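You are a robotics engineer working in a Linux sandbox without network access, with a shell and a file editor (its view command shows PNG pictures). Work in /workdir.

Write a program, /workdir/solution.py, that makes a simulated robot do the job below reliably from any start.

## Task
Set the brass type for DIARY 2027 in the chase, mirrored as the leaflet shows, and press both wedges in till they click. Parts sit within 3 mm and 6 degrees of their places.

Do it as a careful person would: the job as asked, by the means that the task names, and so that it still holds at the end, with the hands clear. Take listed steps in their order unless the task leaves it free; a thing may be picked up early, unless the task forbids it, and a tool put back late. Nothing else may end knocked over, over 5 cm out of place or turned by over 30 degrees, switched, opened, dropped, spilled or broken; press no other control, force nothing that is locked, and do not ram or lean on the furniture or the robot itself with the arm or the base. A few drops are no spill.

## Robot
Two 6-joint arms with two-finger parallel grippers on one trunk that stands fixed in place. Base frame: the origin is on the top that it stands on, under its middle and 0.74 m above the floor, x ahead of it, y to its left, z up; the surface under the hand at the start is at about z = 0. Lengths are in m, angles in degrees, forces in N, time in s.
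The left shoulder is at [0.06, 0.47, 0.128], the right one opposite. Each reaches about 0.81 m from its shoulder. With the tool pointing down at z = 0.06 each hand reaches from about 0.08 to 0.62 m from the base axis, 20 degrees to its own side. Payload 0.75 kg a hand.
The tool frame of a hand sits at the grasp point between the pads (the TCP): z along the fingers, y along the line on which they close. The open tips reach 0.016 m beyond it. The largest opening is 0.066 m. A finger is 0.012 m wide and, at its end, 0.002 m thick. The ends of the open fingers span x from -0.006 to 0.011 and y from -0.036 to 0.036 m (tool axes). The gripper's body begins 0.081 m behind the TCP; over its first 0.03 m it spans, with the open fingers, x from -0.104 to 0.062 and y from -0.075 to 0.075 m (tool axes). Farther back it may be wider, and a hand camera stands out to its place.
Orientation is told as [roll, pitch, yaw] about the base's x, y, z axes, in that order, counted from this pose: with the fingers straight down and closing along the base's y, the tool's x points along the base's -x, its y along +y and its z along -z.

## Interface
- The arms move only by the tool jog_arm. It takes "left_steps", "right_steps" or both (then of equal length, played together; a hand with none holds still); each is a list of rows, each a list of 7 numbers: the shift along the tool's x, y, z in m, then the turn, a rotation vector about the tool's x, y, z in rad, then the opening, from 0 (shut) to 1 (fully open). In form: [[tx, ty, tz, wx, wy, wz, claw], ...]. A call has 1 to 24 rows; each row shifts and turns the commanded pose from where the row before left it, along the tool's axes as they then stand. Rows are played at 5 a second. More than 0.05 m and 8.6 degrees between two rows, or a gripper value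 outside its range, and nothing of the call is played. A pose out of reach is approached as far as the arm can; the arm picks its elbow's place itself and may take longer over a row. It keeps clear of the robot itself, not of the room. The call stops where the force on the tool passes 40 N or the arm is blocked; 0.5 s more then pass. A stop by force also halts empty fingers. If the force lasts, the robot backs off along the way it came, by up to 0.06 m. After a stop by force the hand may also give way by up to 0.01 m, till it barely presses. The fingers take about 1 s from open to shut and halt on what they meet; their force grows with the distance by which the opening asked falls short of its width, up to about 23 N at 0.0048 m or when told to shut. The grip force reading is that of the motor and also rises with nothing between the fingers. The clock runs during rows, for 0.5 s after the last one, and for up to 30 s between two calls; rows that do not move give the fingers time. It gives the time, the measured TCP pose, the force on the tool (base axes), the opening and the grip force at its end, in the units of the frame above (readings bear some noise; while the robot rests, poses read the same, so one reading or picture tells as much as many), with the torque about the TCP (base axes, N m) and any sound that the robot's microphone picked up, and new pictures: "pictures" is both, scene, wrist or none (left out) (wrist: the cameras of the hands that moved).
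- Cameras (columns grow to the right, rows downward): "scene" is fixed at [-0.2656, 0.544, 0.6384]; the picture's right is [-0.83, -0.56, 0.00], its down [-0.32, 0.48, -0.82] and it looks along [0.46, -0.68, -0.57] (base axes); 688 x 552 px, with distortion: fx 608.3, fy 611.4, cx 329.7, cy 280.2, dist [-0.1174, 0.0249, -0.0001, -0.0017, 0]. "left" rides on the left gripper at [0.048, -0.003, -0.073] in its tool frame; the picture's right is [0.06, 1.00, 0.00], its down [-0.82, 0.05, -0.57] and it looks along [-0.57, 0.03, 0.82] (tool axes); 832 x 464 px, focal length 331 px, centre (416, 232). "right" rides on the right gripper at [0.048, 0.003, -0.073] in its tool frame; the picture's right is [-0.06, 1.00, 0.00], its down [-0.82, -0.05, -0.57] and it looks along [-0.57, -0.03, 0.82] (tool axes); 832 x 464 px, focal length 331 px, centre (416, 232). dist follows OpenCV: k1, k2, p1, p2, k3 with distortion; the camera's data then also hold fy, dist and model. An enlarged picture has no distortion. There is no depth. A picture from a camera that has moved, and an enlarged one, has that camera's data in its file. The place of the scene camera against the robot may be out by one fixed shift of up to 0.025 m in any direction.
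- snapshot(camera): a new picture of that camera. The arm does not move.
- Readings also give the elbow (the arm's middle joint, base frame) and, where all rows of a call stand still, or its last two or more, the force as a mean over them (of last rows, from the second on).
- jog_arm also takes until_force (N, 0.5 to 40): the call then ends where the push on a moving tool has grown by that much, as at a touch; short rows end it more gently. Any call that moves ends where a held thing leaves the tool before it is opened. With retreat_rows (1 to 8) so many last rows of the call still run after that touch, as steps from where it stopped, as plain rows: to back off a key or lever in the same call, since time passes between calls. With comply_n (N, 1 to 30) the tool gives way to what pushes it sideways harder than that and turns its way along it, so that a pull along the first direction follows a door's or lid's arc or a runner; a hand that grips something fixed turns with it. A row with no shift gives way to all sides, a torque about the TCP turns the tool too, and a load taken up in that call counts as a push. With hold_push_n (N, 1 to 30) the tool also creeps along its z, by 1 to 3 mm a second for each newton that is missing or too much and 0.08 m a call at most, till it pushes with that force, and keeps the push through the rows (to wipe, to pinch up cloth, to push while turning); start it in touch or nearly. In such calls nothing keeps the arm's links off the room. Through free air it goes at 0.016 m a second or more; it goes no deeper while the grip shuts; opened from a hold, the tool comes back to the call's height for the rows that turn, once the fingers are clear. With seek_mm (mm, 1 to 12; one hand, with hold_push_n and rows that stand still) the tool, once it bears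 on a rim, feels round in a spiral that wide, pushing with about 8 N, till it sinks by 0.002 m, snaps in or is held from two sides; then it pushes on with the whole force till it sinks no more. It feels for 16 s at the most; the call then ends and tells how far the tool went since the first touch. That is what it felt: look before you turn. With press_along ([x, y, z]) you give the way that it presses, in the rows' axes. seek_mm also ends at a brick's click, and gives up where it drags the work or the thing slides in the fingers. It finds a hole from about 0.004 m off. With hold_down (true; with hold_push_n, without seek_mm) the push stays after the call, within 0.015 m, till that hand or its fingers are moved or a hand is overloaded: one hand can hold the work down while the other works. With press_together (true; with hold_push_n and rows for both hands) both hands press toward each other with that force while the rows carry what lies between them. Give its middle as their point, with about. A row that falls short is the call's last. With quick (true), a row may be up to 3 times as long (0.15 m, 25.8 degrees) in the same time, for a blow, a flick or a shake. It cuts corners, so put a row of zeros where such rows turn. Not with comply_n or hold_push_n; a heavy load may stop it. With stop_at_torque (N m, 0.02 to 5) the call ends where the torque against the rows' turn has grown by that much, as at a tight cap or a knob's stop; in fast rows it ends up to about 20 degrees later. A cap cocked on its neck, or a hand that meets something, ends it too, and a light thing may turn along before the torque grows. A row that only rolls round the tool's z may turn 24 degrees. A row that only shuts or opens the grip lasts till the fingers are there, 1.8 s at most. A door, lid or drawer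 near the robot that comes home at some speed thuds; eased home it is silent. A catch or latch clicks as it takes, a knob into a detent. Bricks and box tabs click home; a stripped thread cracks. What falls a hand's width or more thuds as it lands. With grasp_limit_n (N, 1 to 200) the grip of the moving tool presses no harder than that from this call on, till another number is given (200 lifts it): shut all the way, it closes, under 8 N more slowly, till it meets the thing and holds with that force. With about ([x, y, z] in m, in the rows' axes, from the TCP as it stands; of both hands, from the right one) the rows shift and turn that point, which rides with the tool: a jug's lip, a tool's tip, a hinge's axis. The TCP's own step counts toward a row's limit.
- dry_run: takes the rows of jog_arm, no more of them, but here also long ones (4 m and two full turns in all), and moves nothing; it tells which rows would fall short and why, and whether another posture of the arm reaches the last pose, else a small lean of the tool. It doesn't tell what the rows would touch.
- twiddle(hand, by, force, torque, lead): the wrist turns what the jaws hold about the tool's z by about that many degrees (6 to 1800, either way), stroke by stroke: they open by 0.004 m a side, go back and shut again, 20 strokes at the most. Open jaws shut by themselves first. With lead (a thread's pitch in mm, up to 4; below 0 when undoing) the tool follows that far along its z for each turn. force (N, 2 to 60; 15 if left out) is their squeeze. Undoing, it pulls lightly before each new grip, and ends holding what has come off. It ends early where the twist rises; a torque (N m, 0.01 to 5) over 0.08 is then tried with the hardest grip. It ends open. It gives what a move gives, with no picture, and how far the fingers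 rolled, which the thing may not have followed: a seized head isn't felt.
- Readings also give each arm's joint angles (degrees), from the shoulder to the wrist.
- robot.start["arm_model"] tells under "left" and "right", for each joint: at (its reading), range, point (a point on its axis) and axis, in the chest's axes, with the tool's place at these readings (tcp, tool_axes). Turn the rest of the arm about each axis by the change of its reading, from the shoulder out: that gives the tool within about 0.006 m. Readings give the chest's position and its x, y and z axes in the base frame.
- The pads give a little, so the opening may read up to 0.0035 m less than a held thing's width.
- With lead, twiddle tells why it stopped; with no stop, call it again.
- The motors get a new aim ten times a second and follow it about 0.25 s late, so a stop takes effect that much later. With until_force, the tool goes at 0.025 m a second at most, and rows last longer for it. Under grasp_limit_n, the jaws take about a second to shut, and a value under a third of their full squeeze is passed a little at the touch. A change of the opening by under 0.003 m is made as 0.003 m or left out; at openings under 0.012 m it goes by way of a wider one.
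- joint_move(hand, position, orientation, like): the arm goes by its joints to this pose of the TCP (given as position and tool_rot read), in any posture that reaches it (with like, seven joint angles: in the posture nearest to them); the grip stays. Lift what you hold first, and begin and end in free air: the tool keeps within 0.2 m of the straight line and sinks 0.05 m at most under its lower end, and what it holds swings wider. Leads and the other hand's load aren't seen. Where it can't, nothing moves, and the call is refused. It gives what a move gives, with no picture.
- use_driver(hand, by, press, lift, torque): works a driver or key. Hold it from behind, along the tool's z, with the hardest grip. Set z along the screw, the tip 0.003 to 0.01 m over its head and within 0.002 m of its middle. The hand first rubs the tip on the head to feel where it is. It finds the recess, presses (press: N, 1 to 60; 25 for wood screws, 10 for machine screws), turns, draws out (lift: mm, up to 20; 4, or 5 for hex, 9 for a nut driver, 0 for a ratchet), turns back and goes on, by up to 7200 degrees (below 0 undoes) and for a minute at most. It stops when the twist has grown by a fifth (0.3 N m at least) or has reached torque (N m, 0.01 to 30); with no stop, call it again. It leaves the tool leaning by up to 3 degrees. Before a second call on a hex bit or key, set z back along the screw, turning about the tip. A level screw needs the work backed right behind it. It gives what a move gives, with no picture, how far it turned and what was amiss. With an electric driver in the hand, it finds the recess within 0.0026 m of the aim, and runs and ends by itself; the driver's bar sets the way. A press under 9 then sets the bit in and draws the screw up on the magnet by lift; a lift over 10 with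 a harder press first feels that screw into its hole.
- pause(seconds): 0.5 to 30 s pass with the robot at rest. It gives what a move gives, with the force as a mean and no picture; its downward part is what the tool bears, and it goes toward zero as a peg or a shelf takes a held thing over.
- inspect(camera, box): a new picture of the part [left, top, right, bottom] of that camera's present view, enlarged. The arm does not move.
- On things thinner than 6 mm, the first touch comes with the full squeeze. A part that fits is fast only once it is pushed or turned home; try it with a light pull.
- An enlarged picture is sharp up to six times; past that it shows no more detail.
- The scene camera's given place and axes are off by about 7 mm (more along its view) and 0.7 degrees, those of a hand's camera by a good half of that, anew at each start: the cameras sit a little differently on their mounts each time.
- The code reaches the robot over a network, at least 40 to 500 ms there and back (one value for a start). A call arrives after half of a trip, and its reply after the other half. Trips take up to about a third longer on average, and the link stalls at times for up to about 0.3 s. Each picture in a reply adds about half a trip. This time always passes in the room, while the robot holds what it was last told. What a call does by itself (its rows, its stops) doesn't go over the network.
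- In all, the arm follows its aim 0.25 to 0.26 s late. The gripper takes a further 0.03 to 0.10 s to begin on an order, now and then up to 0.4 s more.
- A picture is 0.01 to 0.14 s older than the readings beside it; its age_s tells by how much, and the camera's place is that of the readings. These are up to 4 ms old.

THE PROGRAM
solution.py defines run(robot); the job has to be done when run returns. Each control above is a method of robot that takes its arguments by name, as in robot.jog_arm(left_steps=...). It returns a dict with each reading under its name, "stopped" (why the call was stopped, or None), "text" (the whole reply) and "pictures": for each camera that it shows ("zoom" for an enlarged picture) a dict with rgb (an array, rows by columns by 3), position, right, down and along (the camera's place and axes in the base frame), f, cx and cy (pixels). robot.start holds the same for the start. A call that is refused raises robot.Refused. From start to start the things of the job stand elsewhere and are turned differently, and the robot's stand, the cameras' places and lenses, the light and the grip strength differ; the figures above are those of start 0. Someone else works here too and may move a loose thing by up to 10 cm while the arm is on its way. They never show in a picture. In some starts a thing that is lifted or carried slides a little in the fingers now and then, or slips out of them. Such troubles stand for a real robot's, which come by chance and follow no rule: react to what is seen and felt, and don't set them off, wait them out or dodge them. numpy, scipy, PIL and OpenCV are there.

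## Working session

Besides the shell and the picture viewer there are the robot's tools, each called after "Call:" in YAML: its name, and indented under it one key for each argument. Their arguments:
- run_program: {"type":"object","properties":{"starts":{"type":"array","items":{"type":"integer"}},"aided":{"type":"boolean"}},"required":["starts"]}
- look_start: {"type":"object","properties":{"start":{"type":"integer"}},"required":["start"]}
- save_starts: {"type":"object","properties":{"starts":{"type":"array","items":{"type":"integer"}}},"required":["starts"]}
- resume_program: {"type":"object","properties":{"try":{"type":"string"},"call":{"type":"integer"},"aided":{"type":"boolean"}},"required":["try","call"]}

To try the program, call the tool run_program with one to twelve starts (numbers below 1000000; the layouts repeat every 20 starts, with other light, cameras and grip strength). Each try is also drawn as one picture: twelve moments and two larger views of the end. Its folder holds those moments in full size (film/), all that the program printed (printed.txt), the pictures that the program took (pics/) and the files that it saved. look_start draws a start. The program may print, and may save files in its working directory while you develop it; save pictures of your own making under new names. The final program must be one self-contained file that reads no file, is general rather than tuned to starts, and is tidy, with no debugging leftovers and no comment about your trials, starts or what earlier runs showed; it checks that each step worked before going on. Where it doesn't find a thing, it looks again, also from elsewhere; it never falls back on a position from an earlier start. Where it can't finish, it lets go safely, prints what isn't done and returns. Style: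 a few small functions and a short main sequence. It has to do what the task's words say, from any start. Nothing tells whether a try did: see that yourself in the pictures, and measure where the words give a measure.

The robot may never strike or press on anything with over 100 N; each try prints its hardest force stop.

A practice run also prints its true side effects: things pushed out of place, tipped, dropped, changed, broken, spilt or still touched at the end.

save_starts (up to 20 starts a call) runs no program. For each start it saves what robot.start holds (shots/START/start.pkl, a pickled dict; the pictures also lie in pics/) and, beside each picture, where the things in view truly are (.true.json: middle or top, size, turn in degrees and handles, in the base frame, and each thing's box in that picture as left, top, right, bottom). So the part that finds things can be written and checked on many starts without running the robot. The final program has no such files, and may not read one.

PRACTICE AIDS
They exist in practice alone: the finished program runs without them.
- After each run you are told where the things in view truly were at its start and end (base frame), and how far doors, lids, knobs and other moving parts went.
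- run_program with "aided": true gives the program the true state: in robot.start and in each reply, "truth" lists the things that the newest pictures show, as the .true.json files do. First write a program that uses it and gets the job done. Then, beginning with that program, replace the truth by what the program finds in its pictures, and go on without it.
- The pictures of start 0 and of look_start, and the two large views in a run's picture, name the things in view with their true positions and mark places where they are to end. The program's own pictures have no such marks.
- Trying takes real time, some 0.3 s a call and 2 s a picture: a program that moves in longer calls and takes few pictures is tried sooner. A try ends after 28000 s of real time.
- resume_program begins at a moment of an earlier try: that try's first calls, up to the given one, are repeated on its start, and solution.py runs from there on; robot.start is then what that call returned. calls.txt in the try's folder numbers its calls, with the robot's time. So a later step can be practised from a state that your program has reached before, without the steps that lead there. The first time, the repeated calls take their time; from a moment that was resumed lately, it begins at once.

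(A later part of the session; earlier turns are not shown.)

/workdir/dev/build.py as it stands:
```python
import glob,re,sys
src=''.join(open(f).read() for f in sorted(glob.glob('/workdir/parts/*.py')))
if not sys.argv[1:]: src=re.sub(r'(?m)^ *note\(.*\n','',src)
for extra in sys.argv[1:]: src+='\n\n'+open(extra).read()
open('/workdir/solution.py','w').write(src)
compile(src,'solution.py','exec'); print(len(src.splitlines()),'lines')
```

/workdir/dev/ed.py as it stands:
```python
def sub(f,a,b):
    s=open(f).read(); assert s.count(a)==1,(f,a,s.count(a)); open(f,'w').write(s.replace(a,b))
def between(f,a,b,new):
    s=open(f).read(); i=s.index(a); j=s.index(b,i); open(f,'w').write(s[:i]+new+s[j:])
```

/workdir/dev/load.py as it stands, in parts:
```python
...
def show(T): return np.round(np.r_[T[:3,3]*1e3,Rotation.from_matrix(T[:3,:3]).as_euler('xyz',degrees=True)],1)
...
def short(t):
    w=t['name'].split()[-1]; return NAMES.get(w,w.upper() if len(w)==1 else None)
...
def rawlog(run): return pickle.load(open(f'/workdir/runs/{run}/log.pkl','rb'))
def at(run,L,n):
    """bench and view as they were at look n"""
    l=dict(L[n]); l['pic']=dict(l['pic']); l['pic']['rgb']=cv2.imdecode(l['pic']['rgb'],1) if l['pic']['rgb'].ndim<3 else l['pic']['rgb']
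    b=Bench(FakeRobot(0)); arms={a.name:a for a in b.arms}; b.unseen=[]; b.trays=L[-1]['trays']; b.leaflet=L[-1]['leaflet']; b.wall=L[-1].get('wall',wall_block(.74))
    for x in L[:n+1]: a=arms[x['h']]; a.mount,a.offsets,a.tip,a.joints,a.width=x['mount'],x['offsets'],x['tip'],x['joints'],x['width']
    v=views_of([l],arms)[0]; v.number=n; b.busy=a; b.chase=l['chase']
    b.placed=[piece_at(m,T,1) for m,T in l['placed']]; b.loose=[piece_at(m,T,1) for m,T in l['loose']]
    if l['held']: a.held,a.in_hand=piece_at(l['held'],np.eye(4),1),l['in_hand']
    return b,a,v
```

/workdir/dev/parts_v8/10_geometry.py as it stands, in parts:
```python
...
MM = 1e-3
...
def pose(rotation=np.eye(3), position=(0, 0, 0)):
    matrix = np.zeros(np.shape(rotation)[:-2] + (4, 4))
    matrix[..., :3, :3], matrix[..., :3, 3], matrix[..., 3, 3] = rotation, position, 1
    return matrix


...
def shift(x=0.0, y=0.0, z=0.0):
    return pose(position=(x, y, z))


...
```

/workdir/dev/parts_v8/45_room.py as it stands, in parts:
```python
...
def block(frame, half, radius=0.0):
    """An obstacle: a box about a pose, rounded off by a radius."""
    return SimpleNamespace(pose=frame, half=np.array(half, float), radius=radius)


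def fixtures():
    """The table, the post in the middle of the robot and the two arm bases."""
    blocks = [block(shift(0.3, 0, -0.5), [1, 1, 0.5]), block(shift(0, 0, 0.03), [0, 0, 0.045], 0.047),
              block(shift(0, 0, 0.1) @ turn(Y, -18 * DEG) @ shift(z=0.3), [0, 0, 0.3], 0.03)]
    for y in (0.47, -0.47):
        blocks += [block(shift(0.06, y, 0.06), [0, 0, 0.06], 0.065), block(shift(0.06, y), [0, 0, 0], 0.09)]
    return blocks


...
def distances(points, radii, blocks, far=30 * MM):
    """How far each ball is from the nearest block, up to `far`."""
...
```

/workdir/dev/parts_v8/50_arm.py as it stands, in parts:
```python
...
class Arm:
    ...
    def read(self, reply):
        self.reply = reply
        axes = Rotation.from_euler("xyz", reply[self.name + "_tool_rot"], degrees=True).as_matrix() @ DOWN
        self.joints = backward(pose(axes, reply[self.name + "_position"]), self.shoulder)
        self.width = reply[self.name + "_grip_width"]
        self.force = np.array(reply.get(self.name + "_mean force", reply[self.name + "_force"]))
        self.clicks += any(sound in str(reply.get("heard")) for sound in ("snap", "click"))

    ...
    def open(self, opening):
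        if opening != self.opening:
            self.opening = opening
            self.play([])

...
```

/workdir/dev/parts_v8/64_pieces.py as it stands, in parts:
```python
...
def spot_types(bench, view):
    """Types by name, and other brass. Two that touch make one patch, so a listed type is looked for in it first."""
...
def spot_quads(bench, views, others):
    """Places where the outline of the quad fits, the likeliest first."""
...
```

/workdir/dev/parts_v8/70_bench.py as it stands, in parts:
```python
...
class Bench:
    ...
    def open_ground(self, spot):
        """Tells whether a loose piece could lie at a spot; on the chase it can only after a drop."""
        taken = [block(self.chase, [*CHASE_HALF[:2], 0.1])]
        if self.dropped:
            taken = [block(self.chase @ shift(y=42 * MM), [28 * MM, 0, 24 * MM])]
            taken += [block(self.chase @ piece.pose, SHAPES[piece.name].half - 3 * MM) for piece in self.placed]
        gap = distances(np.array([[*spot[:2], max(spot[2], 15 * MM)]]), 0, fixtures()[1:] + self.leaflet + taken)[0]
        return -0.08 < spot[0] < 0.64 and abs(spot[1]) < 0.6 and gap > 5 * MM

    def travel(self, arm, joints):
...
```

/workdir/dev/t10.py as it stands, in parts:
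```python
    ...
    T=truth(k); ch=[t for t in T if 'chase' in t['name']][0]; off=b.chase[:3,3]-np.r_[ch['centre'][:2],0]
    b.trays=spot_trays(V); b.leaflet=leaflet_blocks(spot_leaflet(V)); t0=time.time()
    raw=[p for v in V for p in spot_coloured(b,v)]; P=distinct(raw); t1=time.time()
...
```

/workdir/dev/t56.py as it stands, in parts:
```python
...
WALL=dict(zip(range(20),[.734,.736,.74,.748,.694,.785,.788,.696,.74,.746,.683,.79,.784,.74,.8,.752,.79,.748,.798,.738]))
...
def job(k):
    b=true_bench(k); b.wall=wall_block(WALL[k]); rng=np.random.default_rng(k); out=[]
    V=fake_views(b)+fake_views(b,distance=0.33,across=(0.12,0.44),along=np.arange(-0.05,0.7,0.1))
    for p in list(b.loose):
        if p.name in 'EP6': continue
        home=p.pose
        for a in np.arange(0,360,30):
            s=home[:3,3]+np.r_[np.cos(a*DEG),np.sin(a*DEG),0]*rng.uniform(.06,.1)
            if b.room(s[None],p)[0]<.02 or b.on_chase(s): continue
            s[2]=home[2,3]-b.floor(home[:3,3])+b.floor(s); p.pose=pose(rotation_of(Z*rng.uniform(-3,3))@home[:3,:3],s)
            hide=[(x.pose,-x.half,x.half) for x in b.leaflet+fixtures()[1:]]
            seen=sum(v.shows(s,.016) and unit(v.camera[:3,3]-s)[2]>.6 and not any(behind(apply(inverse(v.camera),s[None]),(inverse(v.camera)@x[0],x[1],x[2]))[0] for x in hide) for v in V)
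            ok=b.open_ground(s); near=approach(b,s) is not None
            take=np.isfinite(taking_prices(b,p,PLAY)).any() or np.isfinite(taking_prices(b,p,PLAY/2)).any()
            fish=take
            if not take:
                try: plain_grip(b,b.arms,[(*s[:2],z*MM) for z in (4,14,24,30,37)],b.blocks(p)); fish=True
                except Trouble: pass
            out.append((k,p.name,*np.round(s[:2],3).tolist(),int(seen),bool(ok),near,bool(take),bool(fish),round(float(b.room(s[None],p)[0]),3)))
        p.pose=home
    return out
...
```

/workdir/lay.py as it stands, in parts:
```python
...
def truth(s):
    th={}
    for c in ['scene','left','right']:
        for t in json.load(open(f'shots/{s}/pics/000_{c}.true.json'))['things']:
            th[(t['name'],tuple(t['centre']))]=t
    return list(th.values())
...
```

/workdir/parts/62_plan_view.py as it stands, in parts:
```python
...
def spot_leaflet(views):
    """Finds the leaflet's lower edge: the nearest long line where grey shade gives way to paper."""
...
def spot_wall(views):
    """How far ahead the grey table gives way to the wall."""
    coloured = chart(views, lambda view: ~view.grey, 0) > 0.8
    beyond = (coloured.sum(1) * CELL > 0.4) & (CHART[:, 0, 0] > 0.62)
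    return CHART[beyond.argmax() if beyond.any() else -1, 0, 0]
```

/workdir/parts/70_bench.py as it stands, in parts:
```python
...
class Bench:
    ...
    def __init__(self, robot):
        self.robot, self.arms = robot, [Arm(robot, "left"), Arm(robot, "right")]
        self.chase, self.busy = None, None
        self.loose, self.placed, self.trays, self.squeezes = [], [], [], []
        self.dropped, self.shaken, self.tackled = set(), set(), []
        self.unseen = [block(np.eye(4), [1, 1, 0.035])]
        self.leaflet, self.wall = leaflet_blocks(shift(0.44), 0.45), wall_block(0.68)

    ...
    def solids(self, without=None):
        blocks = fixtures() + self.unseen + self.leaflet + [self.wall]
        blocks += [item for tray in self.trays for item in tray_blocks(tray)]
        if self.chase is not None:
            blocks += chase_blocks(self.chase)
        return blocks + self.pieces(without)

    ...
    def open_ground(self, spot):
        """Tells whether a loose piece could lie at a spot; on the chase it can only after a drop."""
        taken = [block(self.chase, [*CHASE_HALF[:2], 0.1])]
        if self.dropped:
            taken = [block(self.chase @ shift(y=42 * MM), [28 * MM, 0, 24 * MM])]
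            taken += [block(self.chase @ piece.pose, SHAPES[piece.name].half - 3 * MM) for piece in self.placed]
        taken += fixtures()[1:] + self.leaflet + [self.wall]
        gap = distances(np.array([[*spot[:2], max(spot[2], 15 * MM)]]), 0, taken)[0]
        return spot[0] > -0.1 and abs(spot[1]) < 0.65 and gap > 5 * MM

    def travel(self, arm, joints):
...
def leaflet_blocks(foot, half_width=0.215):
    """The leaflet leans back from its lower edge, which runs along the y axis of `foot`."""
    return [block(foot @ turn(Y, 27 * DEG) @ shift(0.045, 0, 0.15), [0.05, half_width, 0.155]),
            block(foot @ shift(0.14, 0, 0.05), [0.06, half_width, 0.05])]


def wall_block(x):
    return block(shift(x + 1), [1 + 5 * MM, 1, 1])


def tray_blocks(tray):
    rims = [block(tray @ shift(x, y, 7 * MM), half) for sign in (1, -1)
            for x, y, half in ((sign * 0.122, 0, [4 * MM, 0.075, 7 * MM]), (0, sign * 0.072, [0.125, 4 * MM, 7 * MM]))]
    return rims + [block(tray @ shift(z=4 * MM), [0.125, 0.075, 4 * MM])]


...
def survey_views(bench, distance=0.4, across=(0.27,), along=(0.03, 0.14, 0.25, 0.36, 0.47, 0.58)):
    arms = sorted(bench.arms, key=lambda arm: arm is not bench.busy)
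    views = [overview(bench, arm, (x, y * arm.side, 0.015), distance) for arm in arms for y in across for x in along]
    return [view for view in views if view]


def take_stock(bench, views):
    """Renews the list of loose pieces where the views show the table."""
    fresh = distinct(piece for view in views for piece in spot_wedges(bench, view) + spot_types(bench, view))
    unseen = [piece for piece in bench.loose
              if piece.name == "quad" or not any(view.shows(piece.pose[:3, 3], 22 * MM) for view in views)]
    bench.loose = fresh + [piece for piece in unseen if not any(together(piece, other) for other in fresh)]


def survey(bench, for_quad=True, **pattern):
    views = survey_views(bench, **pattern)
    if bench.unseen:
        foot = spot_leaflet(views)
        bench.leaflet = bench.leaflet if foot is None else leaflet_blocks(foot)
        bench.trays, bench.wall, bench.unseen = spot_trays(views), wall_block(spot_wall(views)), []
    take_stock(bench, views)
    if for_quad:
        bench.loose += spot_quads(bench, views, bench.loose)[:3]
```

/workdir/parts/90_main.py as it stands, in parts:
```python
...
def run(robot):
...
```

```bash
cd /workdir && python - <<'E'
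exec(open('dev/ed.py').read())
f='parts/70_bench.py'
sub(f,'''        self.chase, self.busy = None, None
''','''        self.chase, self.busy, self.staggers = None, None, itertools.cycle((0, 0.04, -0.03))
''')
sub(f,'''    arms = sorted(bench.arms, key=lambda arm: arm is not bench.busy)
    views = [overview''','''    """Wide pictures of the table, band by band; the bands lie differently from one search to the next."""
    arms, along = sorted(bench.arms, key=lambda arm: arm is not bench.busy), np.add(along, next(bench.staggers))
    views = [overview''')
E
cat > dev/t57.py <<'E'
exec(open('/workdir/dev/load.py').read())
import multiprocessing as mp
from lay import truth
note=lambda *a:None
def job(run):
    L=rawlog(run); ns=[n for n,l in enumerate(L[:-1]) if l['tag']=='survey'][:12]; k=int(run.split('start')[1])%20
    V=[at('',L,n)[2] for n in ns]; b=at('',L,ns[-1])[0]; b.chase=L[-1]['chase'] if 0 else b.chase; b.loose=[]; b.wall=wall_block(spot_wall(V))
    take_stock(b,V); T=[(short(t),np.array(t['centre'])) for t in truth(k) if short(t) and 'galley' not in t['name']]
    false=[(p.name,np.round(p.pose[:2,3],2).tolist()) for p in b.loose if min(norm(p.pose[:2,3]-c[:2]) for n,c in T)>.03 and (p.name in('brass','wedge') or p.pose[0,3]>.6)]
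    Q=spot_quads(b,V,b.loose); q=[c for n,c in T if n=='quad']
    rank=[i for i,p in enumerate(Q) if q and norm(p.pose[:2,3]-q[0][:2])<.03]
    return run,len(b.loose),'false',false,'quad rank',rank,'of',[(np.round(p.pose[:2,3],2).tolist(),round(float(p.merit),2)) for p in Q[:4]]
runs=[p.split('/')[-2] for p in sorted(glob.glob('/workdir/runs/02[78]_*/log.pkl'))]
with mp.Pool(2) as P:
    for r in P.map(job,runs,1): print(*r)
L=rawlog('028_start108')
for n in (80,85,86):
    b,a,v=at('',L,n); print(n,[(p.name,round(p.merit,2),show(p.pose)) for p in spot_types(b,v)])
E
OMP_NUM_THREADS=1 OPENBLAS_NUM_THREADS=1 python dev/t57.py; python dev/t50.py 028 | head -40
```

```text
027_start76 15 false [('brass', [0.61, -0.53])] quad rank [1] of [([0.25, 0.06], 0.41), ([0.41, -0.03], 0.36)]
027_start77 14 false [] quad rank [0] of [([0.24, -0.32], 0.34), ([0.72, 0.15], 0.25), ([-0.01, 0.55], 0.25)]
027_start78 14 false [] quad rank [0] of [([0.38, -0.23], 0.52), ([-0.0, 0.56], 0.3), ([0.39, 0.4], 0.27)]
027_start79 16 false [('brass', [0.69, 0.04]), ('brass', [0.72, -0.19])] quad rank [1] of [([0.69, -0.11], 0.38), ([0.43, -0.15], 0.38), ([-0.02, 0.53], 0.29), ([0.16, -0.26], 0.28)]
027_start82 14 false [] quad rank [0] of [([0.33, -0.03], 0.44)]
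027_start83 14 false [] quad rank [0] of [([0.45, -0.14], 0.48), ([-0.0, 0.55], 0.33)]
027_start84 14 false [] quad rank [0] of [([0.39, 0.03], 0.69), ([0.67, 0.4], 0.46), ([0.67, 0.36], 0.4), ([0.23, -0.05], 0.32)]
027_start85 14 false [] quad rank [] of [([-0.02, 0.55], 0.32), ([-0.01, -0.53], 0.29), ([-0.02, 0.53], 0.27), ([0.75, 0.14], 0.27)]
027_start87 14 false [] quad rank [0] of [([0.37, -0.51], 0.46), ([0.35, -0.46], 0.33), ([0.28, 0.03], 0.31), ([0.0, 0.55], 0.3)]
027_start88 14 false [] quad rank [0] of [([0.28, -0.22], 0.57), ([-0.01, 0.55], 0.29), ([0.42, 0.23], 0.29), ([-0.01, -0.55], 0.27)]
027_start92 14 false [] quad rank [0] of [([0.34, -0.42], 0.49), ([-0.02, -0.55], 0.33), ([-0.01, -0.53], 0.31), ([-0.02, 0.55], 0.31)]
027_start93 14 false [] quad rank [0] of [([0.2, -0.12], 0.36), ([-0.0, -0.56], 0.32), ([-0.02, 0.53], 0.29), ([0.38, -0.05], 0.27)]
028_start100 14 false [] quad rank [] of [([0.32, -0.05], 0.38), ([-0.01, -0.53], 0.31), ([-0.02, 0.53], 0.3)]
028_start101 17 false [('brass', [0.72, 0.02]), ('brass', [0.71, -0.2]), ('brass', [0.72, -0.16])] quad rank [0] of [([0.33, -0.42], 0.62), ([-0.03, -0.46], 0.44), ([-0.03, -0.54], 0.33), ([0.72, 0.06], 0.29)]
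028_start102 15 false [('brass', [0.58, -0.53])] quad rank [0] of [([0.32, -0.03], 0.69), ([0.72, 0.15], 0.36), ([-0.02, 0.55], 0.31), ([0.55, 0.43], 0.28)]
028_start103 15 false [('wedge', [0.72, 0.04])] quad rank [0] of [([0.45, -0.14], 0.45), ([0.72, 0.34], 0.33), ([-0.02, -0.55], 0.31), ([0.72, 0.17], 0.26)]
028_start104 14 false [] quad rank [0] of [([0.39, 0.03], 0.65), ([0.67, 0.4], 0.43), ([-0.0, -0.55], 0.33), ([0.23, -0.05], 0.29)]
028_start105 14 false [] quad rank [2] of [([-0.02, -0.55], 0.33), ([-0.04, 0.47], 0.32), ([0.41, -0.19], 0.31), ([-0.02, 0.53], 0.31)]
028_start106 14 false [] quad rank [0] of [([0.44, -0.32], 0.53), ([-0.01, 0.55], 0.35), ([-0.01, -0.53], 0.26), ([-0.04, 0.46], 0.26)]
028_start107 16 false [('brass', [0.53, 0.58]), ('brass', [0.45, 0.58])] quad rank [0] of [([0.38, -0.51], 0.4), ([0.29, 0.03], 0.29), ([0.67, -0.13], 0.25)]
028_start108 14 false [] quad rank [0] of [([0.28, -0.22], 0.59), ([0.41, 0.24], 0.34), ([-0.0, 0.55], 0.32), ([-0.01, -0.55], 0.27)]
028_start109 14 false [] quad rank [0] of [([0.46, -0.37], 0.43), ([0.0, -0.56], 0.32)]
028_start110 15 false [('brass', [0.66, -0.21])] quad rank [0] of [([0.32, -0.45], 0.63), ([-0.03, -0.54], 0.3)]
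028_start111 15 false [('brass', [0.6, -0.54])] quad rank [0] of [([0.25, -0.15], 0.74), ([0.15, -0.57], 0.46), ([-0.01, -0.53], 0.4), ([0.17, -0.51], 0.32)]
80 []
85 [('Y', np.float32(0.93), array([659.7, 266.6,  11.5,   0. ,   0. , 110. ]))]
86 [('P', np.float32(0.84), array([660.1, 266.6,  11.5,   0. ,   0. , 100. ]))]
type 103 attempts {1: 103}
  dip z, wall z, wall y, right x, y, z: mean [9.4 8.9 1.8 0.1 1.  5.4] sd [0.5 0.8 0.3 0.8 0.2 0.7]
  first righting failed 0
[]
quad 11 attempts {1: 11}
  dip z, wall z, wall y, right x, y, z: mean [8.9 8.9 1.7 0.1 1.  5.7] sd [0.7 0.8 0.4 0.6 0.2 0.8]
  first righting failed 0
[]
wedge 22 attempts {1: 21, 2: 1}
  dip z, wall z, wall y, right x, y, z: mean [9.2 8.7 2.7 0.  1.5 5.5] sd [1.  0.8 0.4 0.6 0.3 0.9]
  first righting failed 1
[[11.8  8.7  2.8 -0.3  2.   7.8]]
```

```bash
cd /workdir && python - <<'E'
exec(open('dev/ed.py').read())
f='parts/70_bench.py'
sub(f,'wall_block(0.68)','0.68')
sub(f,'self.leaflet + [self.wall]\n        blocks +=','self.leaflet + [block(shift(self.wall + 0.1), [0.105, 1, 1])]\n        blocks +=')
sub(f,'''        taken += fixtures()[1:] + self.leaflet + [self.wall]
        gap = distances(np.array([[*spot[:2], max(spot[2], 15 * MM)]]), 0, taken)[0]
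        return spot[0] > -0.1 and abs(spot[1]) < 0.65 and gap > 5 * MM
''','''        gap = distances(np.array([[*spot[:2], max(spot[2], 15 * MM)]]), 0, fixtures()[1:] + self.leaflet + taken)[0]
        return -0.1 < spot[0] < self.wall - 35 * MM and abs(spot[1]) < 0.65 and gap > 5 * MM
''')
between(f,'def wall_block','def tray_blocks','')
sub(f,'wall_block(spot_wall(views))','spot_wall(views)')
sub(f,'block(foot @ shift(0.14, 0, 0.05), [0.06, half_width, 0.05])','block(foot @ shift(0.18, 0, 0.05), [0.1, half_width, 0.05])')
f='parts/45_room.py'
sub(f,'and the two arm bases."""','and the two arm bases with their rear housings."""')
sub(f,'''block(shift(0.06, y), [0, 0, 0], 0.09)]''','''block(shift(0.06, y), [0, 0, 0], 0.09),
                   block(shift(-0.045, y), [0.045, 0.09, 0.04])]''')
sub('dev/load.py',"L[-1].get('wall',wall_block(.74))","L[-1].get('wall',.74)")
sub('dev/t57.py','wall_block(spot_wall(V))','spot_wall(V)')
sub('dev/t57.py',"b.chase=L[-1]['chase'] if 0 else b.chase;","b.leaflet=leaflet_blocks(spot_leaflet(V));")
sub('dev/t56.py','wall_block(WALL[k])','WALL[k]')
E
OMP_NUM_THREADS=1 OPENBLAS_NUM_THREADS=1 python dev/t57.py | cut -c1-170;  OMP_NUM_THREADS=1 OPENBLAS_NUM_THREADS=1 python dev/t56.py | head -20; python dev/build.py && python dev/lint.py
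```

```text
027_start76 15 false [('brass', [0.61, -0.53])] quad rank [1] of [([0.25, 0.06], 0.41), ([0.41, -0.03], 0.36)]
027_start77 14 false [] quad rank [0] of [([0.24, -0.32], 0.34)]
027_start78 14 false [] quad rank [0] of [([0.38, -0.23], 0.52), ([0.39, 0.4], 0.27)]
027_start79 14 false [] quad rank [0] of [([0.43, -0.15], 0.38), ([0.16, -0.26], 0.28)]
027_start82 14 false [] quad rank [0] of [([0.33, -0.03], 0.44), ([0.34, 0.49], 0.33)]
027_start83 14 false [] quad rank [0] of [([0.45, -0.14], 0.48)]
027_start84 14 false [] quad rank [0] of [([0.39, 0.03], 0.69), ([0.23, -0.05], 0.32), ([0.59, -0.57], 0.32)]
027_start85 14 false [] quad rank [] of []
027_start87 14 false [] quad rank [0] of [([0.37, -0.51], 0.46), ([0.35, -0.46], 0.33), ([0.28, 0.03], 0.31), ([0.37, 0.04], 0.28)]
027_start88 14 false [] quad rank [0] of [([0.28, -0.22], 0.57), ([0.33, 0.44], 0.31), ([0.42, 0.23], 0.29)]
027_start92 14 false [] quad rank [0] of [([0.34, -0.42], 0.49)]
027_start93 14 false [] quad rank [0] of [([0.2, -0.12], 0.36), ([0.38, -0.05], 0.27)]
028_start100 14 false [] quad rank [1] of [([0.32, -0.05], 0.38), ([0.37, -0.04], 0.36)]
028_start101 14 false [] quad rank [0] of [([0.33, -0.42], 0.62), ([0.19, 0.15], 0.29)]
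028_start102 15 false [('brass', [0.58, -0.53])] quad rank [0] of [([0.32, -0.03], 0.69), ([0.55, 0.43], 0.28), ([0.35, 0.49], 0.25)]
028_start103 14 false [] quad rank [0] of [([0.45, -0.14], 0.45)]
028_start104 14 false [] quad rank [0] of [([0.39, 0.03], 0.65), ([0.23, -0.05], 0.29)]
028_start105 14 false [] quad rank [0] of [([0.41, -0.19], 0.31)]
028_start106 14 false [] quad rank [0] of [([0.44, -0.32], 0.53)]
028_start107 16 false [('brass', [0.53, 0.58]), ('brass', [0.45, 0.58])] quad rank [0] of [([0.38, -0.51], 0.4), ([0.29, 0.03], 0.29)]
028_start108 14 false [] quad rank [0] of [([0.28, -0.22], 0.59), ([0.41, 0.24], 0.34), ([0.32, 0.17], 0.31)]
028_start109 14 false [] quad rank [0] of [([0.46, -0.37], 0.43)]
028_start110 14 false [] quad rank [0] of [([0.32, -0.45], 0.63)]
028_start111 15 false [('brass', [0.6, -0.54])] quad rank [0] of [([0.25, -0.15], 0.74), ([0.15, -0.57], 0.46), ([0.17, -0.51], 0.32)]
80 []
85 [('Y', np.float32(0.93), array([659.7, 266.6,  11.5,   0. ,   0. , 110. ]))]
86 [('P', np.float32(0.84), array([660.1, 266.6,  11.5,   0. ,   0. , 100. ]))]
1833 unseen 0 not open 0 no approach 0 no take 0 no fish 0
1987 lines
undefined []
[]
```

```bash
cd /workdir && cp -r parts dev/parts_v9 && python dev/build.py dev/logging.inc
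```

```text
2047 lines
```

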